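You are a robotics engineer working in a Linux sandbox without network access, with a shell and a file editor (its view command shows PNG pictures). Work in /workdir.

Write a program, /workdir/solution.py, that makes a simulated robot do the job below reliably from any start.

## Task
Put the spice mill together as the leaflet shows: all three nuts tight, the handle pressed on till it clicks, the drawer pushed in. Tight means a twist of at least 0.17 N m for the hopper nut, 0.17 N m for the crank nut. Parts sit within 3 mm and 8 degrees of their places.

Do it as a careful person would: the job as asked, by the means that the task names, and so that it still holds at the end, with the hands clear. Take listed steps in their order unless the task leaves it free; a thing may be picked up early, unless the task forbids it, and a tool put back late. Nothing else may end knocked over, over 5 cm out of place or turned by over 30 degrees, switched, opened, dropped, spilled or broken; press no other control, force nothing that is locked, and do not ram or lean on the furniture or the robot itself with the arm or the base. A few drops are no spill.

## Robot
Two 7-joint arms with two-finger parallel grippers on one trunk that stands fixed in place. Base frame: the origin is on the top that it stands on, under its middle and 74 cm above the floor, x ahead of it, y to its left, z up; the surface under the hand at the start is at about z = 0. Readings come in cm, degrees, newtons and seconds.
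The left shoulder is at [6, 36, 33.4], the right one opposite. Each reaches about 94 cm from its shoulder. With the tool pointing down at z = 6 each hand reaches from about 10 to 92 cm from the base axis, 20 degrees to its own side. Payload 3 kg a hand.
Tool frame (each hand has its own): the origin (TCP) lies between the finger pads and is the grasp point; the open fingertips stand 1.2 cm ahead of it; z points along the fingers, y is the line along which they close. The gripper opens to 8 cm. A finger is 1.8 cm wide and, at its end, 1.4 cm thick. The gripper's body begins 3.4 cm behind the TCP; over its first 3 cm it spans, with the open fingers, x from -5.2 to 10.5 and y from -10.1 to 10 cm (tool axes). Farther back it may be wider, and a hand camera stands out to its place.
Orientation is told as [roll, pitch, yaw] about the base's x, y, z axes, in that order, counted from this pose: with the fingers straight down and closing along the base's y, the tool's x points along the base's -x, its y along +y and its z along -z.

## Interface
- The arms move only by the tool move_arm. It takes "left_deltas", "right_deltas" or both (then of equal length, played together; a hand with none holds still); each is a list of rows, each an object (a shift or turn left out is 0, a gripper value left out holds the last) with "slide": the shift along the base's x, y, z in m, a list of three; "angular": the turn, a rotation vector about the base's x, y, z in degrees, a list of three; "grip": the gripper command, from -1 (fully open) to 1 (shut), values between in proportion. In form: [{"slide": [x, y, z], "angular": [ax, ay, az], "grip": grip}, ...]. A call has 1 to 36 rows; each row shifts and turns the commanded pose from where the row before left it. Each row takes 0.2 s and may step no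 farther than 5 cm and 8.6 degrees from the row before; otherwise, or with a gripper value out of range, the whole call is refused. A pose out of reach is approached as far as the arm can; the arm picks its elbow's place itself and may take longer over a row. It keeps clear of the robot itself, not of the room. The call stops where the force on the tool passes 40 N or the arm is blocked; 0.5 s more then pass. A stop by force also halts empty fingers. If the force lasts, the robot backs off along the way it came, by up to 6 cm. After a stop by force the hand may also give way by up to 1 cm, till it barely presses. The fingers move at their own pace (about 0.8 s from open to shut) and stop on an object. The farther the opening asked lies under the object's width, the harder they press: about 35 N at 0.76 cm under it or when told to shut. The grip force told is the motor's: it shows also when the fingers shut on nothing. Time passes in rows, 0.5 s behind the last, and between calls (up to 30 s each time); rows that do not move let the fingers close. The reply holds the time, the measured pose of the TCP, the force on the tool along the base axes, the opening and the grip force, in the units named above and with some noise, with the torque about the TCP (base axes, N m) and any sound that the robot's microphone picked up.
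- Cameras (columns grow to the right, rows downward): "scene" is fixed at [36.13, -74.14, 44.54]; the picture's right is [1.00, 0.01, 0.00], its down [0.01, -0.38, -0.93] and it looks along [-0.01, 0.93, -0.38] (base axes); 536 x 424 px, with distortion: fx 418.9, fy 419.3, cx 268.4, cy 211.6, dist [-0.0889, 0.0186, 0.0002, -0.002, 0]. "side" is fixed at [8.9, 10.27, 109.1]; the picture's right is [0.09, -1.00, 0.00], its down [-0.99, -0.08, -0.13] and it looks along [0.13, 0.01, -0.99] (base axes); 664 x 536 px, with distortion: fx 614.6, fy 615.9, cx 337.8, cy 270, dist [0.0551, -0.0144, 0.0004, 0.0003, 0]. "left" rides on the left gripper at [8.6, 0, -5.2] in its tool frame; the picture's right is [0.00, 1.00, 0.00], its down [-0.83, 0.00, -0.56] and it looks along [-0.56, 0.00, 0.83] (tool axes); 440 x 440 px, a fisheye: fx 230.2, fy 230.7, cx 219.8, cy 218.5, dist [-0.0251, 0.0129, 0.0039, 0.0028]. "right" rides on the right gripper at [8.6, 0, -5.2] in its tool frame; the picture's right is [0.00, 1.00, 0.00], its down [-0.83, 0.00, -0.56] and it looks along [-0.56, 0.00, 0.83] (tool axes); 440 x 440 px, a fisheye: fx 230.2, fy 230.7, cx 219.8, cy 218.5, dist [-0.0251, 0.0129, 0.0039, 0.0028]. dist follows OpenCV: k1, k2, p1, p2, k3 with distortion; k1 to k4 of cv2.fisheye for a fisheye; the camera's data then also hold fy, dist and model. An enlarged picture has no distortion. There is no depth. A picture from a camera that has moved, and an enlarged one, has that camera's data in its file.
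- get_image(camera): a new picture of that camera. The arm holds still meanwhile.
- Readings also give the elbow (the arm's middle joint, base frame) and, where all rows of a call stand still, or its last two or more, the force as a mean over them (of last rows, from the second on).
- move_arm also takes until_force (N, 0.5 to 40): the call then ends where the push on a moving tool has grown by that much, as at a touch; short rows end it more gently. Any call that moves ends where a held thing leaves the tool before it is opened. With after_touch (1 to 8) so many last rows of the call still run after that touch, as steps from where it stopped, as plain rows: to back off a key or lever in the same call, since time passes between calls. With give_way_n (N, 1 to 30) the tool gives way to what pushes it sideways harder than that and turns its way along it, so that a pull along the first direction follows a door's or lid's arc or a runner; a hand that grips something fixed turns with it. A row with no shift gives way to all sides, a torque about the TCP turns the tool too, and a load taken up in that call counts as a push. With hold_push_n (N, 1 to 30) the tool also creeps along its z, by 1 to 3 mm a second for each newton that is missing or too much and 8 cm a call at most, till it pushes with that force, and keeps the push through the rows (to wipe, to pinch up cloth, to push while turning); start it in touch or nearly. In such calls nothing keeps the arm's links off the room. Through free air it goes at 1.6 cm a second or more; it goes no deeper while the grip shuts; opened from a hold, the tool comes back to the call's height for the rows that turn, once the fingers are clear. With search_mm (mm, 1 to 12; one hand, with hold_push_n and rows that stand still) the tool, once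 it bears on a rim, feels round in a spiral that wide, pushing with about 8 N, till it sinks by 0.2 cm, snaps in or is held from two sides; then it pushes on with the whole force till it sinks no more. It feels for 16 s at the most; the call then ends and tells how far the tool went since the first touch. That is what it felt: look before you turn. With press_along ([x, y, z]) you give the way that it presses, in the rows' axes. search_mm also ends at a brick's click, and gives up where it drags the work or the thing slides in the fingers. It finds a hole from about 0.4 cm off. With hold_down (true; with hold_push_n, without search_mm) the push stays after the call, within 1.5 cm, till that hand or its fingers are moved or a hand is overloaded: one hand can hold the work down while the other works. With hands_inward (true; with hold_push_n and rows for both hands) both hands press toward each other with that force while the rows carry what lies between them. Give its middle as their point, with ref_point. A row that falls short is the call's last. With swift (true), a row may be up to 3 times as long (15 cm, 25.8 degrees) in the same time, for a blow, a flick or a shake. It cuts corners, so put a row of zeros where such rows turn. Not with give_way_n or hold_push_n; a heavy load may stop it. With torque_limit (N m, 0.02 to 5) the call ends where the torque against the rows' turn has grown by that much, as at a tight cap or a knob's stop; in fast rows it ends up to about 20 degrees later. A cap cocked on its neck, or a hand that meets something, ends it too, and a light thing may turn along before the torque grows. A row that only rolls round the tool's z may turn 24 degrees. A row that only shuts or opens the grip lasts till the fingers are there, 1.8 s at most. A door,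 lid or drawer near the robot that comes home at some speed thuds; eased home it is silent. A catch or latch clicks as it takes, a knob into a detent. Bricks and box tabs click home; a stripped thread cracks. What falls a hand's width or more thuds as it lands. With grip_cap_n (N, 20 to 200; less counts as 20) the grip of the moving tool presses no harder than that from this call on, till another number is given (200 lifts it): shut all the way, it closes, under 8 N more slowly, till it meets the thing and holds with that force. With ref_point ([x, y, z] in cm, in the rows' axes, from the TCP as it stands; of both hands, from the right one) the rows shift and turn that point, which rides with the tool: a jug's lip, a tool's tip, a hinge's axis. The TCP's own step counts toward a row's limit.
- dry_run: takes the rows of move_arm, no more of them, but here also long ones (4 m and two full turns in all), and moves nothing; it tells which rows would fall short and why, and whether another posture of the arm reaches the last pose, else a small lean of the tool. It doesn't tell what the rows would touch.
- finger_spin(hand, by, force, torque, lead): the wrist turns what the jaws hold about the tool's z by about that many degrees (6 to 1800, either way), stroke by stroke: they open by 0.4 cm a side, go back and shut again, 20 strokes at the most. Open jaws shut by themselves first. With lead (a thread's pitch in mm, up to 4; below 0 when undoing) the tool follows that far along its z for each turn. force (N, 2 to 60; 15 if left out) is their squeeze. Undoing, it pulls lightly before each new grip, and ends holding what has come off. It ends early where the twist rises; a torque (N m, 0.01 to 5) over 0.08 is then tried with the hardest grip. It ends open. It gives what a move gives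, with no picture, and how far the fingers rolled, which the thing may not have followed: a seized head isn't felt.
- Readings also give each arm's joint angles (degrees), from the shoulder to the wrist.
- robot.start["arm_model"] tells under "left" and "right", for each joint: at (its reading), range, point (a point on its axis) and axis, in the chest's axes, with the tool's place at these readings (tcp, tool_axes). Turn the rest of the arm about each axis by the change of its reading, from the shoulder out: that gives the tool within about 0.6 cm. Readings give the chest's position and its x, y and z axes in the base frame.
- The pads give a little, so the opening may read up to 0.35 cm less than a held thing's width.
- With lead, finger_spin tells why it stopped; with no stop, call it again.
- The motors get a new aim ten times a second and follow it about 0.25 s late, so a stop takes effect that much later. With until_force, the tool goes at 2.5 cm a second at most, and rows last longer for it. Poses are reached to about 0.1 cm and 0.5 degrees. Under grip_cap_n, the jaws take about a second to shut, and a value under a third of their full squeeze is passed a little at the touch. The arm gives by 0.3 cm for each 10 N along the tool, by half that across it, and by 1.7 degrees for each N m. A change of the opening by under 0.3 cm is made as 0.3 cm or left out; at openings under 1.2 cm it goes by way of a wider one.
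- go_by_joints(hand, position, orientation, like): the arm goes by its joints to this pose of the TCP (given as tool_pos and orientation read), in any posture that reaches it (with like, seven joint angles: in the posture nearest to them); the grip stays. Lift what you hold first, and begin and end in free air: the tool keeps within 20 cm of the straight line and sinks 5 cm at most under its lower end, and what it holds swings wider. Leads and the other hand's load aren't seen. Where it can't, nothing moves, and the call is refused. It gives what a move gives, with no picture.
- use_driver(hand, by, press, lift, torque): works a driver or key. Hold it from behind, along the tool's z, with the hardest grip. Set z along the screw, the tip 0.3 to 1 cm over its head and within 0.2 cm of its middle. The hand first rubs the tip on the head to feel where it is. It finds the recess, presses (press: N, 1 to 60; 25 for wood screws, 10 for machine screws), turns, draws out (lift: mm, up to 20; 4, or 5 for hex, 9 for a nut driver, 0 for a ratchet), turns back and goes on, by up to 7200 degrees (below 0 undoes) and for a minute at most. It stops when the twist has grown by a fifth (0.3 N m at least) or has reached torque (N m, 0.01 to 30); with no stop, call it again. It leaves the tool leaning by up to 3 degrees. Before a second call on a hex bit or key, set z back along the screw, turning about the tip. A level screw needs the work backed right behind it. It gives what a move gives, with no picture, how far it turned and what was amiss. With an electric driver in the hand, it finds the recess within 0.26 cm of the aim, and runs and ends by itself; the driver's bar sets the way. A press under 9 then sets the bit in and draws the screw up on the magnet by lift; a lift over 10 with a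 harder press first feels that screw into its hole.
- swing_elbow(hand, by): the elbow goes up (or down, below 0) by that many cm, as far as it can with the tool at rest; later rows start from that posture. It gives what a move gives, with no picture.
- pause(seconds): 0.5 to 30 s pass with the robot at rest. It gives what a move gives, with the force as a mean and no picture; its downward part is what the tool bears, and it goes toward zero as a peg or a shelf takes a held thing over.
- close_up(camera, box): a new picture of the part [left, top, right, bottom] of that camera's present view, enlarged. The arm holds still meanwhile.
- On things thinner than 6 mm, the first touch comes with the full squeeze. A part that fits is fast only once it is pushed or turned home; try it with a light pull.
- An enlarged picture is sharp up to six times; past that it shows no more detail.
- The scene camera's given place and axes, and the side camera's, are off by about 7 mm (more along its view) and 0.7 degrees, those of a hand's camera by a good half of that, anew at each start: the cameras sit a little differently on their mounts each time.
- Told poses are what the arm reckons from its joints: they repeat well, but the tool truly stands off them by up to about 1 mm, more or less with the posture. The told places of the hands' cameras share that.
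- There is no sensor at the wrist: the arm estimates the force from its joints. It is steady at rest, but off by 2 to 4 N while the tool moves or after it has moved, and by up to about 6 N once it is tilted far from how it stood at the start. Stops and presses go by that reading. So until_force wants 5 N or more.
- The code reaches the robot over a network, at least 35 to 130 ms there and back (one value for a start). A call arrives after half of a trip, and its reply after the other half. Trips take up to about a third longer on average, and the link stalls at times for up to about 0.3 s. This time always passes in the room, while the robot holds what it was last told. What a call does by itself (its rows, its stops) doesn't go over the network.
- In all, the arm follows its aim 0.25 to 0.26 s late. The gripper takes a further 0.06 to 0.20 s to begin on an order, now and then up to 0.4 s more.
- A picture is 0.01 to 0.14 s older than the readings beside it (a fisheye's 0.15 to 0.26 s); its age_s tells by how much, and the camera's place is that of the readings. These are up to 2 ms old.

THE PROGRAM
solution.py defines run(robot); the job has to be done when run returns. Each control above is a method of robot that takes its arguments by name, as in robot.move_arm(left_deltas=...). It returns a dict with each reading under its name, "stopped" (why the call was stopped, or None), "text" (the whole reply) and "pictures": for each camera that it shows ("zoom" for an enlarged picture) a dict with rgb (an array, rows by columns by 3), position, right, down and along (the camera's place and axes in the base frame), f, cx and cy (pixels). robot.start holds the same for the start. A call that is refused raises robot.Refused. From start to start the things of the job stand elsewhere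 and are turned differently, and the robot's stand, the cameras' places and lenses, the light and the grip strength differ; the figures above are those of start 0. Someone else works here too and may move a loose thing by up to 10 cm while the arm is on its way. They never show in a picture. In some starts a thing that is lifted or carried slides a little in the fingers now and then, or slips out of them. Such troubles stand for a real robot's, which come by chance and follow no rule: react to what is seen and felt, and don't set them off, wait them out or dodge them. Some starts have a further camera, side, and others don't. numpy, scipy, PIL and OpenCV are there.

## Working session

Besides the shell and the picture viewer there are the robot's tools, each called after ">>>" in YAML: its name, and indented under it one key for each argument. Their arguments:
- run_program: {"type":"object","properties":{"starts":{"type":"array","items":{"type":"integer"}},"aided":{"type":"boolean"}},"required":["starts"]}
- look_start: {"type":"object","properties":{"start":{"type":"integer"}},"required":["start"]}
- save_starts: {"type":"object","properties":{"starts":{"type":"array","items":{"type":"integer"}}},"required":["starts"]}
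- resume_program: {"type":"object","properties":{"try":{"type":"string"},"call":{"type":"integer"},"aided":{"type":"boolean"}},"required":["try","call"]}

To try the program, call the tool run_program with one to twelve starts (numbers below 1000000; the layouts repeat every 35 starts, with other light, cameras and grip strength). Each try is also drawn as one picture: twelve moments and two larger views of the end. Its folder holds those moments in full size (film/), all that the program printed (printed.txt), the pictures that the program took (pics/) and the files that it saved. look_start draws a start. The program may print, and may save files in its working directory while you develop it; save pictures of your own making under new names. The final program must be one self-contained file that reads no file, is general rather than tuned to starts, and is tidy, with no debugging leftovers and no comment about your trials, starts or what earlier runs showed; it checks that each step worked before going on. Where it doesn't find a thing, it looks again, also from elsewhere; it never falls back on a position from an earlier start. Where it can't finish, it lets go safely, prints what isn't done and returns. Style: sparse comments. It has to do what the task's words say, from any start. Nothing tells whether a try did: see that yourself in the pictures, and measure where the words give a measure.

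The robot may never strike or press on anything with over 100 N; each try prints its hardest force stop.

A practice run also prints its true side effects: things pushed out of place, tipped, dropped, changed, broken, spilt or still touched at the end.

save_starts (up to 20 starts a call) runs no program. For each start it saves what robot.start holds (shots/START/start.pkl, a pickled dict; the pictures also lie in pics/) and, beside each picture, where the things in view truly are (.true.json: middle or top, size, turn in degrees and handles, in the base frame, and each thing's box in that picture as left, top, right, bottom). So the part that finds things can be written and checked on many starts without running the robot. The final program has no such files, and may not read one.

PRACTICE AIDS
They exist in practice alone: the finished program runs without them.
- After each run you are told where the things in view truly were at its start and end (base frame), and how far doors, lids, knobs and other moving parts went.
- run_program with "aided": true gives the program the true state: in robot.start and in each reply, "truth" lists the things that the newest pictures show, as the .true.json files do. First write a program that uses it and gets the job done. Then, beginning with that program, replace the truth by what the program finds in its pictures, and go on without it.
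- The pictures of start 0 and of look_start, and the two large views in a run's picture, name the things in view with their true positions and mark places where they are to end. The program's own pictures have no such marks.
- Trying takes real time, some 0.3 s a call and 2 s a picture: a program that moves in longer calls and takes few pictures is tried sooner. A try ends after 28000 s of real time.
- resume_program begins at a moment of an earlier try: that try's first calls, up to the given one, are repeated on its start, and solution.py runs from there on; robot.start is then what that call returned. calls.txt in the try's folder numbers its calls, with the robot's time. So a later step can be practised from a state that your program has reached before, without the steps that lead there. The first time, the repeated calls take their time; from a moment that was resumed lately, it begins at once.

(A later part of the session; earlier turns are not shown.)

```bash
cd /workdir; cat src/e_robot.py src/f_look.py
```

```text
# ---------------------------------------------------------------- the robot

CAMERA = frame((8.6, 0, -5.2), unit(np.array([[0, 1, 0], [-0.827, 0, -0.562], [-0.562, 0, 0.827]])).T)


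def opening(width):
    return float(np.clip(1 - width / 4, -1, 1))


class Hand:
    def __init__(self, cell, name):
        start = cell.robot.start
        self.cell, self.name = cell, name
        self.arm = Kinematics(start['arm_model'][name], np.array(start['chest position']))
        self.mount = np.eye(4)
        self.held, self.grasp, self.span = None, None, 0.0
        self.way_out = []

    def read(self, what):
        return np.array(self.cell.state[f'{self.name}_{what}'], float)

    @property
    def other(self):
        return next(hand for hand in self.cell.hands if hand is not self)

    @property
    def q(self):
        return self.read('joint angles')

    @property
    def width(self):
        return float(self.read('width'))

    @property
    def pose(self):
        roll, pitch, yaw = self.read('orientation')
        return at(*self.read('tool_pos'), yaw, pitch, roll) @ DOWN

    def riders(self, width=None):
        spheres = finger_spheres(self.width if width is None else width)
        if self.held:
            load = self.held.kind.spheres
            spheres = np.r_[spheres, np.c_[apply(self.grasp, load[:, :3]), load[:, 3]]]
        return spheres

    def room(self, width=None, without=(), alone=False):
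        """This arm's room; alone: as it will be once the other arm is parked."""
        other = self.other
        centres, radii = other.arm.spheres(other.home if alone else other.q, other.riders())
        return Room(self.arm, self.riders(width), self.cell.blocks(without), (centres[0], radii), self.cell)

    def rows(self, T, step=3.0, swing=7.0):
        now = self.pose
        shift, swivel = T[:3, 3] - now[:3, 3], turn_between(now, T)
        count = int(max(norm(shift) / step, norm(swivel) / swing)) + 1
        return [{'slide': list(shift / count / 100), 'angular': list(swivel / count)}] * count

    def move(self, control, **arguments):
        reply = self.cell.call(control, **arguments)
        if self.held and abs(self.width - self.span) > 0.12: log('WIDTH', self.span, self.width)  #D
        if self.held and ('left the tool' in str(reply['stopped']) or self.width < min(0.15, self.span - 0.15)):
            part, self.held = self.held, None
            part.pose = self.pose @ self.grasp
            raise Failed(f'the {part.kind.name} slipped out of the fingers')
        return reply

    def play(self, rows, **options):
        for i in range(0, len(rows), 36):
            reply = self.move('move_arm', **{f'{self.name}_deltas': rows[i:i + 36]}, **options)
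            if reply['stopped']:
                break
        return reply

    def line(self, T, step=3.0, swing=7.0):
        stopped = self.play(self.rows(T, step, swing))['stopped']
        if stopped or norm((self.pose - T)[:3, 3]) > 1:
            raise Failed(f"the {self.name} hand did not get there: {stopped or 'out of reach'}")

    def touch(self, T, step, force):
        """Goes toward T and tells whether it met something on the way."""
        # Friction in the joints reads as a light push while the arm sets off.
        rows, run_up = self.rows(T, step), round(0.3 / step) * (force < 10)
        stretches = (rows[:run_up], 12), (rows[run_up:], force)
        return any(self.play(stretch, until_force=limit)['stopped'] for stretch, limit in stretches if stretch)

    def settle(self, T):
        """Goes to T and takes up what friction in the joints leaves over."""
        self.line(T, 2.0)
        for _ in range(4):
            now = self.pose
            if alike(now, T, 0.05, 0.4):
                break
            self.line(blend(now, T, 0.6))

    def grip(self, width, **options):
        return self.play([{'grip': opening(width)}], **options)

    def hop(self, q, T=None):
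        T = self.arm.tool(q) if T is None else T
        angles = Rotation.from_matrix((T @ DOWN)[:3, :3]).as_euler('xyz', degrees=True)
        try:
            stopped = self.move('go_by_joints', hand=self.name, position=T[:3, 3].tolist(),
                                orientation=angles.tolist(), like=q.tolist())['stopped']
        except self.cell.robot.Refused as why:
            log('REFUSED', self.name, why, self.q, q.round(1), self.other.q)  #D
            for share in np.linspace(self.q, q, 5)[1:]:
                self.line(self.arm.tool(share))
        else:
            if stopped:
                raise Failed(f'the {self.name} arm was stopped: {stopped}')

    def travel(self, goal, T=None, without=()):
        """Goes to these joint angles round whatever is in the way."""
        last, self.way_out = self.q, []
        for point in self.room(without=without).path(last, goal):
            count = int(np.abs(point - last)[:6].max() / 60) + 1
            for q in np.linspace(last, point, count + 1)[1:]:
                self.hop(q, T if np.allclose(q, goal) else None)
            last = point
        self.way_out = [self.pose]
        watch(self.cell)  #D

    def back_out(self):
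        """Returns to where the last travel ended."""
        while self.way_out:
            self.line(self.way_out.pop(), 1.5)

    @property
    def screens(self):
        screens = [(gripper_mesh(self.width), self.pose)]
        return screens + [(self.held.kind.mesh, self.pose @ self.grasp)] if self.held else screens

    def picture(self):
        self.cell.come_to_rest()
        return View(self.cell.call('get_image', camera=self.name)['pictures'][self.name], self.mount)

    def zoom(self, points, margin=1.0):
        """An enlarged picture that holds these points."""
        self.cell.come_to_rest()
        wide = self.cell.lenses[self.name]
        local = apply(inv(self.pose @ CAMERA @ self.mount), points)
        uv = wide.pixels(local)
        half = np.ptp(uv, axis=0).max() / 2 + margin * wide.focal[0] / norm(local).min()
        half = int(np.clip(half, wide.size[0] / 12, wide.size[0] * 0.33))
        middle = np.clip((uv.min(0) + uv.max(0)) / 2, half, wide.size - half).astype(int)
        box = [*(middle - half).tolist(), *(middle + half).tolist()]
        return View(self.cell.call('close_up', camera=self.name, box=box)['pictures']['zoom'], self.mount)


class Cell:
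    """The robot and what it knows of the table."""

    def __init__(self, robot):
        self.robot, self.state = robot, robot.start
        self.hands = [Hand(self, name) for name in HANDS]
        shoulders = [hand.arm.shoulder for hand in self.hands]
        self.stand, self.margins = stand_blocks(shoulders), margin_blocks(shoulders)
        self.lenses = {name: View(picture) for name, picture in robot.start['pictures'].items()}
        self.parts, self.sides, self.unseen = {}, {-1: 66, 1: 66}, []
        self.suspect, self.squeeze, self.moving, self.clicks = None, 0.0, False, 0
        for hand in self.hands:
            T = at(38, 46 * np.sign(hand.arm.shoulder[1]), 54) @ DOWN
            postures = hand.arm.postures(T)
            hand.home = postures[(hand.arm.awkwardness(postures) + norm(postures - hand.q) / 300).argmin()]

    @property
    def case(self):
        return self.parts['case']

    @property
    def known(self):
        held = [hand.held for hand in self.hands]
        return [part for part in self.parts.values() if part.pose is not None and part not in held]

    @property
    def loose(self):
        return [part for part in self.parts.values() if part.kind.holds and part.seat is None]

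    def place(self, part, pose):
        """Notes a part's pose; the case takes the fitted parts along."""
        part.pose = pose
        for other in self.parts.values() if part.kind is CASE else ():
            if other.seat is not None:
                other.pose = pose @ other.seat

    def call(self, control, **arguments):
        reply = getattr(self.robot, control)(**arguments)
        if 'left_tool_pos' in reply:
            self.state = reply
        self.moving = control in ('move_arm', 'go_by_joints')
        self.clicks += any('heard' in line and ('snap' in line or 'click' in line) for line in reply['text'].splitlines())
        dbg_call(self, control, arguments, reply)  #D
        return reply

    def come_to_rest(self):
        """Pictures are older than the readings beside them, so the arm has to have stood still for a moment."""
        if self.moving:
            self.call('pause', seconds=0.5)

    def blocks(self, without=()):
        """The things on the table, the wall behind it, and the sides, of which no more is free than the parts need."""
        for side in (-1, 1):
            self.sides[side] = max([self.sides[side]] + [side * part.middle[1] + 14 for part in self.known])
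        walls = [slab(50, 150, 0, 150, x=123.5)]
        walls += [slab(150, 50, 0, 150, y=side * (y + 50)) for side, y in self.sides.items()]
        return walls + self.unseen + [blk for part in self.known if part not in without for blk in part.blocks]


# ---------------------------------------------------------------- looking

def back(T, by):
    return T @ at(z=-by)


def park(hand):
    if np.abs(hand.q - hand.home).max() > 15:
        hand.travel(hand.home)


def go_to_any(cell, poses):
    """Brings the handier hand to the handiest of these poses, the first ones preferred, and returns it."""
    plans = []
    for hand in cell.hands:
        room = hand.room(alone=True)
        for rank, T in enumerate(poses):
            plan = room.follow([T])
            if plan:
                cost = plan[0] + norm(plan[1][0] - hand.q) / 100 + rank / len(poses) + 3 * bool(hand.held)
                plans.append((cost, hand, T, plan[1][0]))
    if not plans:
        raise Failed('no hand gets there to look')
    _, hand, T, q = min(plans, key=best)
    park(hand.other)
    hand.travel(q, T)
    return hand


def look_at(cell, point, distance, slant, yaws):
    """Aims a hand's camera at the point, looking down at this slant in one of these directions."""
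    aim = at(*-apply(CAMERA, distance * Z))
    return go_to_any(cell, [at(*point, yaw, 34 - slant) @ DOWN @ aim for yaw in yaws])


def screens_for(hand, part):
    others = [p for p in hand.cell.parts.values() if p not in (part, hand.held) and p.pose is not None
              and p.kind is not LEAFLET and norm(p.middle - part.middle) < p.kind.radius + part.kind.radius + 3]
    return hand.screens + [(p.kind.mesh, p.pose) for p in others]


def countersunk(view, washer):
    """Whether the upper face of a nut or the collar ends well outside its bore."""
    margins = np.arange(0.25, -0.12, -0.01)
    top = washer.middle + washer.kind.middle[2] * Z
    points = top + lifted(circle(1), 0)[:, None] * (BORES[washer.kind] + margins[:, None])
    light = sample(np.log(blurred(view.rgb, 1.0) + 25), view.project(points))
    steps = norm(light[:, 3:] - light[:, :-3])
    edged = steps > 0.03 + 3 * np.median(steps[:, :8])
    ends = np.where(edged.any(1), margins[edged.argmax(1) + 2], 0)
    log('mouth', np.median(ends.reshape(2, -1).mean(0)))  #D
    return np.median(ends.reshape(2, -1).mean(0)) > 0.085


def sight(hand, part, reach=0.8):
    """Measures a part near where it is thought to be: level on the table, or any way if it is loose on the mill."""
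    kind, screens, start = part.kind, screens_for(hand, part), part.pose
    view, eye = hand.zoom(part.points, reach + 0.3), (hand.pose @ CAMERA)[:3, 3]
    perched, lying = part.seat is None and start[2, 3] > 5, abs(start[2, 2]) < 0.5
    swing = min(np.degrees(reach / kind.radius), 15) if kind.period or lying else 0
    # The handle's side is curved, so that it rocks when it lies.
    rocks = perched or (lying and kind is HANDLE)
    tilts = grid(14 * perched, 7)
    if rocks and not perched:
        tilts = np.outer(np.array([83, 88, 94]) - angle_between(start[:3, 2], Z), start[:3, 1])
    middle, T = part.middle, shifted(start, -start[2, 3] * Z * (kind is CASE))
    poses = [frame(middle, turn(tilt + a * Z)) @ shifted(T, -middle)
             for a in np.unique(np.linspace(-swing, swing, 5)) for tilt in tilts]
    shifts = grid(reach, reach / 6, np.eye(3)[:2 + perched])
    found = search(view, part.mesh, poses, shifts, reach / 6, screens, 1 + 2 * rocks) or [(0, T)]
    spread, axes = (0.3, 0.3, 0.05 if kind is CASE else 0.15, 4 * rocks, 4 * perched, swing), about(2, heading(start[:3, 1]))
    score, pose = max((refine([view], part.mesh, T, spread, 0.2, screens, axes, kind.middle) for _, T in found), key=best)
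    dbg('sight ' + kind.name, view, [(part.mesh, pose)], screens, kind=kind.name, tool=hand.pose, w=hand.width)  #D
    if kind is not CASE and start[2, 3] < 5:
        pose = shifted(pose, (middle - eye) / (middle - eye)[2] * apply(start - pose, kind.middle)[2])
    log('sight', kind.name, round(score, 2), fmt(pose), 'moved', fmt(inv(part.pose) @ pose))  #D
    if score < kind.sure:
        raise Failed(f'the {kind.name} is not where it was')
    hand.cell.place(part, pose)
    if kind in BORES and part.tumbled and abs(pose[2, 2]) > 0.9 and countersunk(view, part) != (pose[2, 2] < 0):
        part.pose = pose @ TWINS[kind][1]
        raise Failed(f'the {kind.name} lies the other way up')


def showing(hand, part, T):
    """How much of the part's outline the hand's camera would see with the tool at T."""
    view = copy.copy(hand.cell.lenses[hand.name])
    view.told = T @ CAMERA
    screens = [(mesh, T @ inv(hand.pose) @ S) for mesh, S in hand.screens]
    return len(traced(view, part.mesh, part.pose, screens)[0]) / 500


def peek(hand, part):
    """Measures the part from a little aside, if there is a place where the hand's load does not hide it."""
    here, room = hand.pose, hand.room()
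    ways = [[here, shifted(here, z * Z), shifted(here, part.pose[:3, :3] @ (x, y, z))]
            for x, y, z in itertools.product((-12, -8, 0, 8, 12), (0, 5), (8, 16))]
    views = sorted(((showing(hand, part, way[-1]), way) for way in ways), key=best, reverse=True)
    way = next((way for share, way in views if share > 0.1 and room.follow(way, hand.q)), None)
    if way:
        for T in way[1:]:
            if hand.play(hand.rows(T, 2.0))['stopped']:
                break
        sight(hand, part)
        for T in way[-2::-1]:
            hand.line(T, 2.0)


def offset_along(hand, part, way, reach):
    """How far a fitted part stands off its seat along this way; infinite if it is not seen there."""
    mesh, screens = part.kind.mesh, screens_for(hand, part)
    view = hand.zoom(np.r_[part.points, part.points + reach * way], 0.6)
    found = search(view, mesh, [part.pose], np.arange(-0.2, reach, 0.1)[:, None] * way, 0.12, screens, 2)
    spread = (*(0.06 + 0.2 * np.abs(way)), 1, 1, 2)
    score, pose = max([(0.0, part.pose)] + [refine([view], mesh, T, spread, 0.15, screens) for _, T in found], key=best)
    log('offset', part.kind.name, round(score, 2), fmt(inv(part.pose) @ pose))  #D
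    dbg('seat ' + part.kind.name, view, [(mesh, pose)], screens, kind=part.kind.name, tool=hand.pose, w=hand.width)  #D
    return (pose - part.pose)[:3, 3] @ way if score >= part.kind.sure else np.inf


def inspect(hand):
    """Measures how the held part sits in the fingers, and tells whether it is seen well."""
    part, tool = hand.held, hand.pose
    T, screens, mesh = tool @ hand.grasp, hand.screens[:1], part.kind.mesh
    points = apply(T, mesh.points)
    view = hand.zoom(points, 0.6)

    def fitted(pose, swing):
        spread, pivot = (0.2, 0.1, 0.2, swing / 3, swing, swing / 2), apply(inv(pose), tool[:3, 3])
        score, pose = refine([view], mesh, pose, spread, 0.25, screens, tool[:3, :3], pivot)
        slid = norm(apply(pose @ inv(T), tool[:3, 3]) - tool[:3, 3])
        risen = max(0, apply(pose - T, part.kind.middle)[2] - 0.4)
        return score - 0.015 * slid - 0.1 * risen - norm(turn_between(T, pose)) / 500 - swing / 100, pose

    score, part.pose = max(fitted(T, 0), fitted(T, 3), key=best)
    if score < 0.6:
        down = unit(tool[2, 1] * tool[:3, 1] - Z)
        shifts = np.concatenate([grid(1.1, 0.15, (tool[:3, 0], tool[:3, 2])) + k * down for k in range(4)])
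        view = view if score > part.kind.sure + 0.1 else hand.zoom(np.r_[points, points + 3 * down], 1)
        sectors = range(-8, 9, 4), range(12, 40, 5), range(-37, -11, 5), range(42, 90, 6), range(-84, -40, 6)
        found = [search(view, mesh, [tool @ at(pitch=pitch) @ hand.grasp for pitch in pitches], shifts, 0.15, screens, 2)
                 for pitches in sectors]
        others = [fitted(pose, 4) for _, pose in itertools.chain(*found)]
        score, part.pose = max([(score, part.pose)] + [(s - 0.02, pose) for s, pose in others], key=best)
    log('inspect', part.kind.name, round(score, 2), 'change', fmt(inv(tool) @ part.pose @ inv(hand.grasp)), dbg_held(part))  #D
    dbg('held ' + part.kind.name, view, [(mesh, part.pose)], screens, kind=part.kind.name, tool=tool, w=hand.width, before=T)  #D
    # The drawer fits closely, and how it was taken is known better than a picture shows it.
    if score >= part.kind.sure and not (part.kind is DRAWER and alike(T, part.pose, 0.45, 3.5)):
        hand.grasp = inv(tool) @ part.pose
    return score >= part.kind.sure


def calibrate(hand):
    """Finds the camera's true place on the hand from views of the case."""
    cell, case = hand.cell, hand.cell.parts['case']
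    park(hand.other)
    room, views, stations = hand.room(), [], []
    spins = np.array([-160, -45, 70])
    for shift in grid(12, 4):
        plan = room.follow([at(*(case.pose[:3, 3] + shift)[:2], 24) @ DOWN])
        if plan and room.clearance(np.c_[np.tile(plan[1][0, :6], (3, 1)), spins]).min() > 1:
            stations.append((plan[0] + norm(shift) / 6, shift, plan[1][0]))
    pairs = [(a[0] + b[0] / 2 + norm(a[2] - b[2]) / 100, a[2], b[2])
             for a in stations for b in stations if norm(a[1] - b[1]) > 7]
    if not pairs:
        raise Failed(f'the {hand.name} hand does not get over the case')
    _, first, second = min(pairs, key=best)
    for q in [np.r_[first[:6], last] for last in sorted(spins, key=lambda a: -abs(a - second[6]))] + [second]:
        hand.travel(q)
        views.append(hand.zoom(case.points, 2))
    x = None
    for reach in (1.2, 0.3):
        x, _ = fit(views, CASE.mesh, lambda x, _: case.pose @ at(x[6], x[7], 0, x[8]), [0.5] * 8 + [2], reach,
                   mount_of=lambda x: nudge(x[:6]), start=x)
    hand.mount = nudge(x[:6])
    cell.place(case, case.pose @ at(x[6], x[7], 0, x[8]))
    log('calibrated', hand.name, x.round(3), round(_, 2))  #D
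```

```bash
cd /workdir; cat src/c_eye.py src/d_parts.py
```

```text
# ---------------------------------------------------------------- pictures and model fitting

class View:
    """A picture with its camera; mount corrects the camera's told place."""

    def __init__(self, picture, mount=np.eye(4)):
        self.rgb = picture['rgb']
        axes = Rotation.from_matrix(np.c_[picture['right'], picture['down'], picture['along']]).as_matrix()
        self.told, self.mount = frame(picture['position'], axes), mount
        self.focal = np.array([picture['f'], picture.get('fy', picture['f'])])
        self.centre = np.array([picture['cx'], picture['cy']])
        self.lens, self.dist = picture.get('model'), picture.get('dist')
        self.size = np.array(self.rgb.shape[1::-1])
        self.slopes = {}

    @property
    def pose(self):
        return self.told @ self.mount

    def pixels(self, local):
        xy, z = local[..., :2], local[..., 2:]
        if self.lens == 'fisheye':
            r = norm(xy)[..., None] + 1e-9
            t = np.arctan2(r, z)
            xy = xy / r * t * np.polyval([*self.dist[::-1], 1], t * t)
        else:
            xy = xy / np.maximum(z, 1e-3)
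            if self.dist is not None:
                xy = xy * np.polyval([self.dist[1], self.dist[0], 1], np.minimum(norm(xy)[..., None] ** 2, 2))
        return xy * self.focal + self.centre

    def project(self, points):
        return self.pixels(apply(inv(self.pose), points))

    def rays(self, uv):
        """The directions in which these pixels of a fisheye look."""
        xy = (uv - self.centre) / self.focal
        t = norm(xy)[..., None] / np.polyval([*self.dist[::-1], 1], np.minimum(norm(xy)[..., None] ** 2, 1.2))
        return np.concatenate([unit(xy) * np.sin(t), np.cos(t)], -1) @ self.pose[:3, :3].T

    def inside(self, uv, border=3):
        lit = self.lens != 'fisheye' or norm(uv - self.centre) < 0.555 * self.size[0]
        return ((uv > border) & (uv < self.size - 1 - border)).all(-1) & lit

    def slope(self, blur):
        """Colour gradients along the columns and the rows."""
        if blur not in self.slopes:
            image = cv2.GaussianBlur(np.log(self.rgb.astype(np.float32) + 25), (0, 0), blur)
            self.slopes[blur] = [cv2.Sobel(image, cv2.CV_32F, *d, scale=blur * 2.5 / 8) for d in ((1, 0), (0, 1))]
        return self.slopes[blur]

    def ridges(self, spread):
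        """Edge strength for eight directions, shrunk so that a pixel is about this spread; and its scale."""
        shrink = 2 ** int(np.clip(np.log2(spread / 1.2), 0, 3))
        if ('ridges', shrink) not in self.slopes:
            gx, gy = self.slope(1.0 if shrink < 4 else 2.0)
            xx, xy, yy = ((a * b).mean(2) for a, b in ((gx, gx), (gx, gy), (gy, gy)))
            layers = []
            for a in np.arange(8) * np.pi / 8:
                across = np.maximum(xx * np.cos(a) ** 2 + xy * np.sin(2 * a) + yy * np.sin(a) ** 2, 0)
                layer = saturate(np.sqrt(across), 2 * np.sqrt(np.maximum(xx + yy - across, 0))).astype(np.float32)
                layer = cv2.dilate(layer, np.ones((shrink | 1, shrink | 1), np.uint8))[::shrink, ::shrink]
                layers.append(np.pad(cv2.GaussianBlur(layer, (0, 0), 0.8), 1))
            self.slopes['ridges', shrink] = np.array(layers)
        return self.slopes['ridges', shrink], shrink

    def contrast(self, uv, normal, blur):
        """Step in log brightness across and along lines through these pixels."""
        gx, gy = (sample(g, uv) for g in self.slope(blur))
        nx, ny = normal[..., :1], normal[..., 1:]
        return norm(gx * nx + gy * ny) / 3 ** 0.5, norm(gy * nx - gx * ny) / 3 ** 0.5


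def blurred(image, sigma):
    return cv2.GaussianBlur(image.astype(np.float32), (0, 0), sigma)


def sample(image, uv):
    flat = uv.reshape(-1, 2).astype(np.float32)
    padded = np.r_[flat, np.zeros((-len(flat) % 1024, 2), np.float32)].reshape(-1, 1024, 2)
    values = cv2.remap(image, padded, None, cv2.INTER_LINEAR)
    return values.reshape(-1, *image.shape[2:])[:len(flat)].reshape(uv.shape[:-1] + image.shape[2:])


def saturate(across, along, level=0.04):
    square = np.maximum(across - 0.7 * along, 0) ** 2
    return square / (square + level ** 2)


class Mesh:
    """Surfaces, each stretched over closed loops with equally many points, and loops marked on them."""

    def __init__(self, *surfaces, marks=()):
        triangles, edges, normals = [], [], []
        for loop in marks:
            edges.append(np.stack([loop, np.roll(loop, -1, 0)], 1))
            normals.append(np.tile([X, Y], (len(loop), 1, 1)))
        for loops in surfaces:
            a = np.array(loops, float)
            b = np.roll(a, -1, 1)
            n = np.cross(b[1:] - a[:-1], a[1:] - b[:-1])
            n = np.where(norm(n)[..., None] > 1e-9, unit(n), np.nan)
            triangles += [np.stack(t, 2).reshape(-1, 3, 3) for t in ((a[:-1], b[:-1], b[1:]), (a[:-1], b[1:], a[1:]))]
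            for ends, sides in (((a[1:-1], b[1:-1]), (n[:-1], n[1:])), ((a[:-1], a[1:]), (np.roll(n, 1, 1), n))):
                edges.append(np.stack(ends, 2).reshape(-1, 2, 3))
                normals.append(np.stack(sides, 2).reshape(-1, 2, 3))
        triangles, edges, normals = map(np.concatenate, (triangles, edges, normals))
        self.triangles = triangles[norm(np.cross(*(triangles[:, 1:] - triangles[:, :1]).transpose(1, 0, 2))) > 1e-6]
        bend = (normals[:, 0] * normals[:, 1]).sum(-1)
        keep = (bend < 0.9999) & (norm(edges[:, 1] - edges[:, 0]) > 1e-4)
        self.edges, self.normals, self.sharp = edges[keep], normals[keep], bend[keep] < 0.55
        self.points = np.unique(self.triangles.reshape(-1, 3).round(2), axis=0)

    def joined(self, other, T):
        both = copy.copy(self)
        for name in ('triangles', 'edges', 'points'):
            setattr(both, name, np.r_[getattr(self, name), apply(T, getattr(other, name))])
        both.normals, both.sharp = np.r_[self.normals, other.normals @ T[:3, :3].T], np.r_[self.sharp, other.sharp]
        return both

    def toppled(self, up):
        """The direction in the mesh that is up once it has fallen to rest from standing with this one up."""
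        a, b, c = self.triangles.transpose(1, 0, 2)
        arms = np.average((a + b + c) / 3, 0, norm(np.cross(b - a, c - a))) - self.points
        for _ in range(50):
            arm = arms[(arms @ up).argmax()]
            up = unit(up - 0.06 * unit(arm - (arm @ up) * up))
        return up

    def hides(self, eye, points):
        corners = (self.triangles - eye).transpose(0, 2, 1)
        corners = corners[np.abs(np.linalg.det(corners)) > 1e-6]
        rays = (points - eye).astype(np.float32)
        a, b, c = (rays @ row.T for row in np.linalg.inv(corners).astype(np.float32).transpose(1, 0, 2))
        return ((np.minimum(np.minimum(a, b), c) > -1e-4) & (a + b + c > 1 + 0.08 / norm(rays)[:, None])).any(1)

    def outline(self, eye):
        """The creases and the contour edges as seen from eye."""
        facing = np.einsum('eij,ej->ei', self.normals, self.edges.mean(1) - eye)
        return self.edges[self.sharp | (facing.prod(1) < 0)]


def traced(view, mesh, T, screens=(), count=300):
    """Points and tangents on the outline that shows in this view, less what the screens (mesh, pose) hide."""
    eye = view.pose[:3, 3]
    edges = mesh.outline(apply(inv(T), eye))
    run = edges[:, 1] - edges[:, 0]
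    seen = norm(np.cross(run, unit(edges.mean(1) - apply(inv(T), eye)))) + 1e-6
    end = np.cumsum(seen)
    s = (np.arange(10 * count) + 0.5) * end[-1] / (10 * count)
    i = np.searchsorted(end, s)
    points, tangents = edges[i, 1] - run[i] * ((end[i] - s) / seen[i])[:, None], unit(run[i])
    keep = np.flatnonzero(view.inside(view.project(apply(T, points))))
    keep = keep[::len(keep) // (2 * count) + 1]
    for screen, S in ((mesh, T), *screens):
        keep = keep[~screen.hides(apply(inv(S), eye), apply(inv(S) @ T, points[keep]))]
    return points[keep], tangents[keep]


def drawn(view, T, points, tangents):
    uv = view.project(apply(T, points))
    run = unit(view.project(apply(T, points + 0.01 * tangents)) - uv)
    return uv, run[:, ::-1] * (1, -1)


def extent(uv):
    """A weight toward one for outlines that spread over enough of the picture to tell something."""
    cells = len(np.unique((uv // 4).astype(int), axis=0))
    return cells / (cells + 6)


def matched(view, uv, normal, reach):
    """Offset to the likeliest edge on each normal, and its weight."""
    blur = 1.0 if reach < 5 else 2.0
    t = np.arange(-int(2.5 * reach / blur) - 2, int(2.5 * reach / blur) + 3) * blur
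    across, along = view.contrast(uv[:, None] + t[:, None] * normal[:, None], normal[:, None], blur)
    peak = (across[:, 1:-1] >= across[:, 2:]) & (across[:, 1:-1] > across[:, :-2])
    worth = (saturate(across, along) * (1 + np.minimum(across, 0.5)) * np.exp(-t * t / 2 / reach ** 2))[:, 1:-1] * peak
    rows, i = np.arange(len(uv)), worth.argmax(1)
    a, b, c = (across[rows, i + k] for k in range(3))
    return t[i + 1] + blur * np.clip((a - c) / (2 * (a - 2 * b + c) - 1e-9), -0.5, 0.5), worth[rows, i]


def nudge(x):
    return frame(x[:3], turn(x[3:]))


def fit(views, mesh, pose_of, spread, reach=0.4, screens=(), count=300, mount_of=None, start=None):
    """Finds the parameters, each with this spread about zero, that lay the mesh on the views' edges.

    pose_of(x, view) gives the mesh's pose; returns x and the share of the outline that is seen.
    """
    spread = np.array(spread, float)
    x = np.zeros(len(spread)) if start is None else np.array(start, float)

    def pose(x, view):
        if mount_of:
            view.mount = mount_of(x)
        return pose_of(x, view)

    for stage, share in enumerate((1, 0.7, 0.5, 0.35, 0.25, 0.15, 0.1, 0.05, 0.0, 0.0, 0.0)):
        if stage in (0, 4, 8):
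            lines = [traced(v, mesh, pose(x, v), screens(v) if callable(screens) else screens, count) for v in views]
        H, g, found = np.diag(spread ** -2.0), -x / spread ** 2, [np.zeros(20)]
        for view, (points, tangents) in zip(views, lines):
            if len(points) < 5:
                continue
            T = pose(x, view)
            uv, normal = drawn(view, T, points, tangents)
            pixels = max(1.3, share * reach * view.focal[0] / norm(apply(T, points[0]) - view.pose[:3, 3]))
            offset, weight = matched(view, uv, normal, pixels)
            J = np.stack([((view.project(apply(pose(x + d, view), points)) - uv) * normal).sum(1) / 1e-3
                          for d in 1e-3 * np.eye(len(x))], 1)
            found.append(np.minimum(weight, 1) * extent(uv))
            weight = weight * 60 / count / pixels ** 2
            H, g = H + J.T @ (J * weight[:, None]), g + J.T @ (weight * offset)
        x = x + np.linalg.solve(H, g)
    for view in views:
        pose(x, view)
    return x, np.concatenate(found).mean()


def grid(reach, step, axes=(X, Y)):
    steps = np.arange(-int(reach / step), int(reach / step) + 1) * step
    shifts = np.array(list(itertools.product(steps, repeat=len(axes)))) @ np.array(axes)
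    return shifts[norm(shifts) <= reach + 1e-6]


def search(view, mesh, poses, shifts, step, screens=(), keep=1):
    """The poses, each tried with all these shifts, whose outlines best meet the view's edges, as (score, pose)."""
    eye, found = view.pose, []
    layers, shrink = view.ridges(step * view.focal[0] / norm(poses[0][:3, 3] - eye[:3, 3]))
    for T in poses:
        points, tangents = traced(view, mesh, T, screens, 90)
        if len(points) < 10:
            continue
        uv, normal = drawn(view, T, points, tangents)
        way = np.round(np.arctan2(normal[:, 1], normal[:, 0]) * 8 / np.pi).astype(int) % 8
        local = apply(inv(eye) @ T, points).astype(np.float32) + (shifts @ eye[:3, :3]).astype(np.float32)[:, None]
        cells = np.clip(view.pixels(local) / shrink + 1.5, 0, np.array(layers.shape[:0:-1]) - 1).astype(int)
        score = layers[way, cells[..., 1], cells[..., 0]].sum(1) / (len(points) + 5) * extent(uv)
        for _ in range(keep):
            top = score.argmax()
            found.append((score[top], shifted(T, shifts[top])))
            score = np.where(norm(shifts - shifts[top]) > 2.1 * step, score, 0)
    return sorted(found, key=lambda item: -item[0])[:keep]


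def refine(views, mesh, T, spread, reach=0.3, screens=(), axes=np.eye(3), pivot=(0, 0, 0)):
    """Fits a pose near T; spread is that of the shifts along and the turns about these axes."""
    centre = apply(T, pivot)

    def pose_of(x, _=None):
        R = turn(axes @ x[3:])
        return frame(centre + axes @ x[:3] + R @ (T[:3, 3] - centre), R @ T[:3, :3])

    x, score = fit(views, mesh, pose_of, np.maximum(spread, 1e-3), reach, screens)
    return score, pose_of(x)


def lifted(outline, z):
    return np.c_[outline, np.full(len(outline), z)]


def circle(radius, x=0.0, count=36):
    a = np.linspace(0, 2 * np.pi, count, endpoint=False)
    return np.c_[x + radius * np.cos(a), radius * np.sin(a)]


def oblong(hx, hy, rounding=0.0, x=0.0, y=0.0):
    arc = np.linspace(0, 90, 6) if rounding else np.array([45.0])
    a = np.radians(np.concatenate([arc + 90 * k for k in range(4)]))
    corner = np.repeat([(1, 1), (-1, 1), (-1, -1), (1, -1)], len(arc), 0) * (hx - rounding, hy - rounding)
    return corner + rounding * np.c_[np.cos(a), np.sin(a)] + (x, y)


def polygon(angles, sides):
    """Where rays at these angles meet a convex outline given by its sides (heading, distance)."""
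    a, (normal, distance) = np.radians(angles), np.array(sides, float).T
    r = 1 / (np.cos(a[:, None] - np.radians(normal)) / distance).max(1)
    return np.c_[r * np.cos(a), r * np.sin(a)]


def regular(angles, count, distance):
    return polygon(angles, [(360 / count * k, distance) for k in range(count)])


def stack(*layers):
    return [lifted(outline, z) for outline, z in layers]


def prism(outline, low, high):
    middle = 0 * outline + outline.mean(0)
    return stack((middle, low), (outline, low), (outline, high), (middle, high))


def lathe(*profile, x=0.0, count=36):
    return stack(*[(circle(r, x, count), z) for r, z in profile])


# ---------------------------------------------------------------- the parts
# Each part's frame has its origin on its axis, level with its foot. Fronts face -y.

CASE_TOP, BEARING, STUD_X, STUD_TOP, FRONT, SILL = 8.6, 6.42, 7.2, 10.5, -5.49, 1.0
SHEET, IN_HOLDER = at(z=0.25, roll=60), at(z=0.8)


def on_front(half_width, low, high):
    return apply(at(0, FRONT, roll=90), lifted(oblong(half_width, (high - low) / 2, y=(high + low) / 2), 0))


def case_mesh():
    corner = heading((8.65, -FRONT))
    angles = np.sort(np.r_[0:360:10, corner, 180 - corner, 180 + corner, 360 - corner])
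    body = polygon(angles, [(0, 8.65), (90, -FRONT), (180, 8.65), (270, -FRONT)])
    pocket, bore = regular(angles, 6, 2.15), 1.7 * unit(body)
    wood = stack((0.9 * body, SILL), (body, SILL), (body, CASE_TOP), (pocket * 1.043, CASE_TOP),
                 (pocket, CASE_TOP - 0.1), (pocket, 6.9), (bore, 6.9), (bore, 5.5))
    studs = [lathe((0.3, CASE_TOP), (0.3, STUD_TOP - 0.1), (0.22, STUD_TOP), (0, STUD_TOP), x=x, count=16)
             for x in (STUD_X, -STUD_X)]
    return Mesh(prism(oblong(9.49, 6.6, 0.3), 0.2, 0.8), wood, prism(oblong(2.5, 0.81), 5.6, BEARING), *studs,
                marks=[lifted(circle(0.48), BEARING), lifted(pocket, CASE_TOP - 0.1),
                       on_front(4.28, SILL, 4.55), on_front(4.0, 4.95, 6.55)])


def hopper_mesh():
    quarter = np.array([(8.7, 0.84), (8.62, 1.13), (8.42, 1.38), (8.16, 1.53), (2.9, 2.85)])
    half = np.r_[quarter, quarter[::-1] * (-1, 1)]
    holes = [lifted(circle(0.36, x, 16), 0.47) for x in (STUD_X, -STUD_X)]
    bowl = lathe((2.85, 0.47), (2.76, 0.47), (3.6, 4.5), (3.3, 4.5), (2.46, 0.47))
    return Mesh(prism(np.r_[half, -half], 0, 0.47), bowl,
                marks=[lifted(oblong(3.18, 0.9), 4.5), lifted(circle(0.55), 4.5), *holes])


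def spindle_mesh():
    return Mesh(lathe((0, 0), (0.25, 0), (0.33, 0.1), (0.33, 0.95), (1.3, 0.95), (1.3, 1.62), (0.665, 3.58),
                      (0.5, 3.58), (0.5, 8.9), (0, 8.9), count=24),
                prism(oblong(0.354, 0.354), 8.9, 9.68),
                lathe((0.293, 9.68), (0.293, 10.7), (0.21, 10.78), (0, 10.78), count=16))


def ring_mesh():
    flats = regular(np.arange(0, 360, 10), 6, 2.1)
    return Mesh(stack((0.9 * flats, 0), (flats, 0), (flats, 2.4), (circle(1.65), 2.4), (circle(1.28), 1.2),
                      (circle(1.45), 0), (0.9 * flats, 0)))


def crank_mesh():
    hub, tip = oblong(4.63, 0.89, 0.42, 3.59), oblong(4.63, 0.89, 0.7, 3.59)
    return Mesh(prism(np.r_[tip[:6], hub[6:18], tip[18:]], 0, 0.78),
                lathe((0.4, 0.78), (0.4, 2.28), (0.3, 2.38), (0, 2.38), x=STUD_X, count=16),
                marks=[lifted(oblong(0.385, 0.385), 0.78)])


def drawer_mesh():
    walls = [(oblong(4.23 - inset, 4.78 - inset, max(0.32 - inset, 0.02), y=4.7), z)
             for inset, z in ((0, 0), (0, 3.2), (0.06, 3.34), (0.2, 3.4), (0.34, 3.34), (0.4, 3.2), (0.4, 0.35))]
    middle = 0 * walls[0][0] + (0, 4.7)
    knob = lathe((0.45, 0), (0.45, 0.8), (0.87, 1.18), (0.87, 1.98), (0, 1.98), count=24)
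    return Mesh(stack((middle, 0), *walls, (middle, 0.35)), prism(oblong(4.78, 0.38, y=-0.51), 0, 3.68),
                apply(at(0, -0.87, 1.92, roll=90), knob))


def leaflet_mesh():
    panels = [lifted(oblong(4.3, 3.0, x=15.3, y=4.8), 0), lifted(oblong(4.9, 2.3, x=5.1, y=20.7), 0)]
    return Mesh(apply(SHEET, prism(oblong(21, 15.2, y=15.2), -0.1, 0)), marks=apply(SHEET, panels))


def washer(radius, hole, height, bevel):
    return Mesh(lathe((0.9, 0), (radius - bevel, 0), (radius, bevel), (radius, height - bevel),
                      (radius - bevel, height), (hole, height), (hole, 0), (0.9, 0)))


def post(radius, low, high, x=0.0, y=0.0):
    return block(at(x, y, (low + high) / 2), (radius, radius, (high - low) / 2), radius)


def slab(hx, hy, low, high, x=0.0, y=0.0):
    return block(at(x, y, (low + high) / 2), (hx, hy, (high - low) / 2))


def across(width, z, yaws=range(0, 360, 20), x=0.0, y=0.0):
    """Holds (frame, width): the pads meet at the frame's origin, closing along its y."""
    return [(at(x, y, z, yaw), width) for yaw in yaws]


def endwise(width):
    return [(at(z=width / 2, roll=roll), width) for roll in (90, -90)]


class Kind:
    """A part's shape and how it is handled.

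    The mesh is to see it by, the blocks to avoid it and the spheres to carry it. A turn by period maps it on
    itself (0: any turn). It is fitted by one of its holds and may be shifted about by the spare ones too.
    Besides upright it can lie in the rests given as (pitch, roll). The jaws open by play round it, and it counts
    as seen where a share sure of its outline shows.
    """

    def __init__(self, name, tint, mesh, blocks, spheres=(), period=360, holds=(), spare=(), rests=(), play=1.6, sure=0.42):
        self.name, self.tint, self.mesh, self.blocks, self.period = name, tint, mesh, blocks, period
        self.play, self.sure = play, sure
        self.holds, self.spare = list(holds), list(spare)
        self.spheres = np.array(spheres, float).reshape(-1, 4)
        self.middle = (mesh.points.min(0) + mesh.points.max(0)) / 2
        self.radius = norm(mesh.points - self.middle).max()
        self.rests = []
        for pitch, roll in ((0, 0), *rests):
            T = at(pitch=pitch, roll=roll)
            foot = apply(T, mesh.points)[:, 2].min() if pitch or roll else 0
            self.rests.append(shifted(T, -np.r_[apply(T, self.middle)[:2], foot]))

    def spread(self, width):
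        return min(width + self.play, 8)


# A colour against the table's: log ratios of red to green and of green to blue, the greatest brightness, and the
# share of a part that shows it at the least.
Tint = collections.namedtuple('Tint', 'red yellow bright share')
WALNUT, BEECH, RED = Tint(0.29, 0.2, 0, 0.25), Tint(0.16, 0.26, 0.4, 0.55), Tint(0.7, 0.03, 0.3, 0.15)
BRASS, GREEN = Tint(0.2, 0.66, 2, 0.2), Tint(-0.42, 0.3, 0, 0.5)
STEEL, IRON, BLACK = Tint(0, 0, 2, 0.8), Tint(0, 0, -0.3, 0.35), Tint(0, 0, -0.6, 0.5)

CASE = Kind('case', WALNUT, case_mesh(),
            [slab(9.5, 6.6, 0, SILL), slab(8.7, 5.5, 0, CASE_TOP), post(0.3, 8, STUD_TOP, STUD_X),
             post(0.3, 8, STUD_TOP, -STUD_X)], sure=0.3)
HOLDER = Kind('holder', BEECH, Mesh(prism(oblong(3, 3), 0, 1.8)), [slab(3, 3, 0, 1.8)], period=90)
SPINDLE = Kind('spindle', STEEL, spindle_mesh(), [post(1.3, 1, 3), post(0.5, 0, 9), post(0.35, 9, 10.8)],
               [(0, 0, 1.5, 1.5)] + bead((0, 0, 4), (0, 0, 10), 0.7, 4), 90,
               across(1.0, 7.65, range(0, 360, 30)), rests=[(96.3, 0)], sure=0.33)
RING = Kind('burr ring', IRON, ring_mesh(), [post(2.4, 0, 2.4)], [(*p, 1.2, 1.2) for p in circle(1.3, count=6)], 60,
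            across(4.2, 2.35, range(30, 360, 60)), across(4.8, 1.2, range(0, 360, 60)) + endwise(2.4),
            [(90, 0), (180, 0)])
HOPPER = Kind('hopper', RED, hopper_mesh(), [slab(8.7, 1.9, 0, 0.5), slab(5.5, 2.8, 0, 0.5), post(3.6, 0, 4.5)],
              [(0, 0, 3.3, 3.3)] + [(x, y, 1, 1) for x in (-7.8, -5.5, 5.5, 7.8) for y in (-1, 1)], 180,
              across(1.8, 4.3, (0, 180)) + across(7.0, 4.4), rests=[(0, 99.5), (180, 0)], play=0.9)
NUT = Kind('hopper nut', BRASS, washer(1.25, 0.32, 1.3, 0.07), [post(1.25, 0, 1.3)], [(0, 0, 1.2, 1.2)], 0,
           across(2.4, 1.0), across(2.4, 1.5) + endwise(1.3), [(90, 0), (180, 0)])
COLLAR = Kind('collar', GREEN, washer(1.2, 0.535, 1.1, 0.06), [post(1.2, 0, 1.1)], [(0, 0, 1.2, 1.2)], 0,
              across(2.35, 1.0), endwise(1.1), [(90, 0), (180, 0)])
CRANK = Kind('crank', STEEL, crank_mesh(), [slab(4.65, 0.9, 0, 0.8, 3.6), post(0.4, 0, 2.4, STUD_X)],
             bead((-0.2, 0, 0.9), (7.4, 0, 0.9), 0.9, 6), 360, across(1.78, 1.0, (0, 180), x=1.6),
             [(at(x, 0, 0.5, yaw), 1.78) for x in (0.2, 4, 6) for yaw in (0, 180)]
             + [(at(4, 0, 0.39, roll=roll), 0.78) for roll in (90, -90)],
             [(0, 90), (0, -90), (-11.4, 180)], sure=0.35)
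CAP = Kind('crank nut', BLACK, Mesh(lathe((0, 1.4), (0.32, 1.4), (0.32, 0), (1.23, 0), (1.23, 1.24), (1.11, 1.68),
                                   (0.65, 1.9), (0, 2.0)), marks=[lifted(circle(1.11), 1.68)]),
           [post(1.25, 0, 2)], [(0, 0, 1.25, 1.25)], 0, across(2.4, 1.0), across(2.35, 2.2) + endwise(2.0),
           [(90, 0), (180, 0)])
HANDLE = Kind('handle', BEECH, Mesh(lathe((0, 1.7), (0.41, 1.7), (0.41, 0), (0.95, 0), (1.19, 0.8), (1.295, 1.9),
                                   (1.28, 2.97), (0.76, 3.47), (0, 3.49))),
              [post(1.3, 0, 3.5)], [(0, 0, 1.2, 1.15), (0, 0, 2.3, 1.25)], 0,
              across(2.6, 2.3), endwise(3.5), [(94, 0), (83, 0), (180, 0)])
DRAWER = Kind('drawer', BEECH, drawer_mesh(),
              [slab(4.2, 4.8, 0, 3.4, y=4.7), slab(4.8, 0.45, 0, 3.8, y=-0.45), slab(0.9, 1, 1, 2.8, y=-1.9)],
              [(x, y, 1.8, 1.8) for x in (-3, 0, 3) for y in (0.5, 3, 5.5, 8)], 360,
              across(1.74, 1.35, (90, 270), y=-2.15) + across(0.4, 2.3, (90, 270), 4.03, 2.3)
              + across(0.4, 2.3, (90, 270), -4.03, 2.3), across(0.4, 2.3, (0, 180), 0, 9.28), [(90, 0), (-90, 0), (180, 0)],
              sure=0.33)
MILL = Kind('mill', WALNUT, CASE.mesh.joined(HOPPER.mesh, at(z=CASE_TOP)),
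            CASE.blocks + [post(3.6, 8, 13.1), post(1.3, 8, 17.2), slab(8.5, 1.3, 8, 10.5),
                           slab(4.2, 0.9, 14.3, 15.2, 4), post(1.35, 15, 18.6, STUD_X)])
LEAFLET = Kind('leaflet', WALNUT, leaflet_mesh(),
               [block(SHEET @ at(0, 15.2, -1), (21.5, 15.8, 1.4)), slab(15, 5, 0, 12, y=15)])

# Parts that look all but the same with one of their axes reversed. The washers' bores are countersunk from below.
TWINS = {CASE: (0, at(yaw=180)), NUT: (2, at(z=1.3, roll=180)), COLLAR: (2, at(z=1.1, roll=180))}
BORES = {NUT: 0.32, COLLAR: 0.535}


class Part:
    """A thing on the table; once it is fitted, seat is its pose on the case."""

    def __init__(self, kind, pose=None):
        self.kind, self.mesh, self.pose, self.seat = kind, kind.mesh, pose, None
        self.tried, self.to_turn, self.pushes, self.tumbled = [], 0, 0, False

    def grudge(self, hand, grasp):
        """An extra cost for grasps like those already tried."""
        return sum(0.4 for h, g in self.tried if h is hand and norm(turn_between(g, grasp)) < 25)

    @property
    def rests(self):
        """The ways it may lie on the table, the likeliest first."""
        usual = self.kind.rests[self.kind in (SPINDLE, HANDLE)]
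        others = [rest for rest in self.kind.rests if rest is not usual]
        return [usual] + (others if self.tumbled and self.kind is not SPINDLE else [])

    @property
    def middle(self):
        return apply(self.pose, self.kind.middle)

    @property
    def points(self):
        return apply(self.pose, self.kind.mesh.points)

    @property
    def blocks(self):
        return [(self.pose @ T, half, rounding) for T, half, rounding in self.kind.blocks]


def gripper_mesh(width):
    pieces = (1.0, 0.72, 0.66, -0.7, 1.25), (1.15, 0.8, 1.5, -1.8, -0.6), (1.2, 1.0, 1.9, -4, -1.7)
    fingers = [prism(oblong(hx, hy, y=side * (width / 2 + y)), low, high)
               for side in (-1, 1) for hx, hy, y, low, high in pieces]
    return Mesh(*fingers, prism(oblong(2.1, 10.2), -9, -3.3))
```

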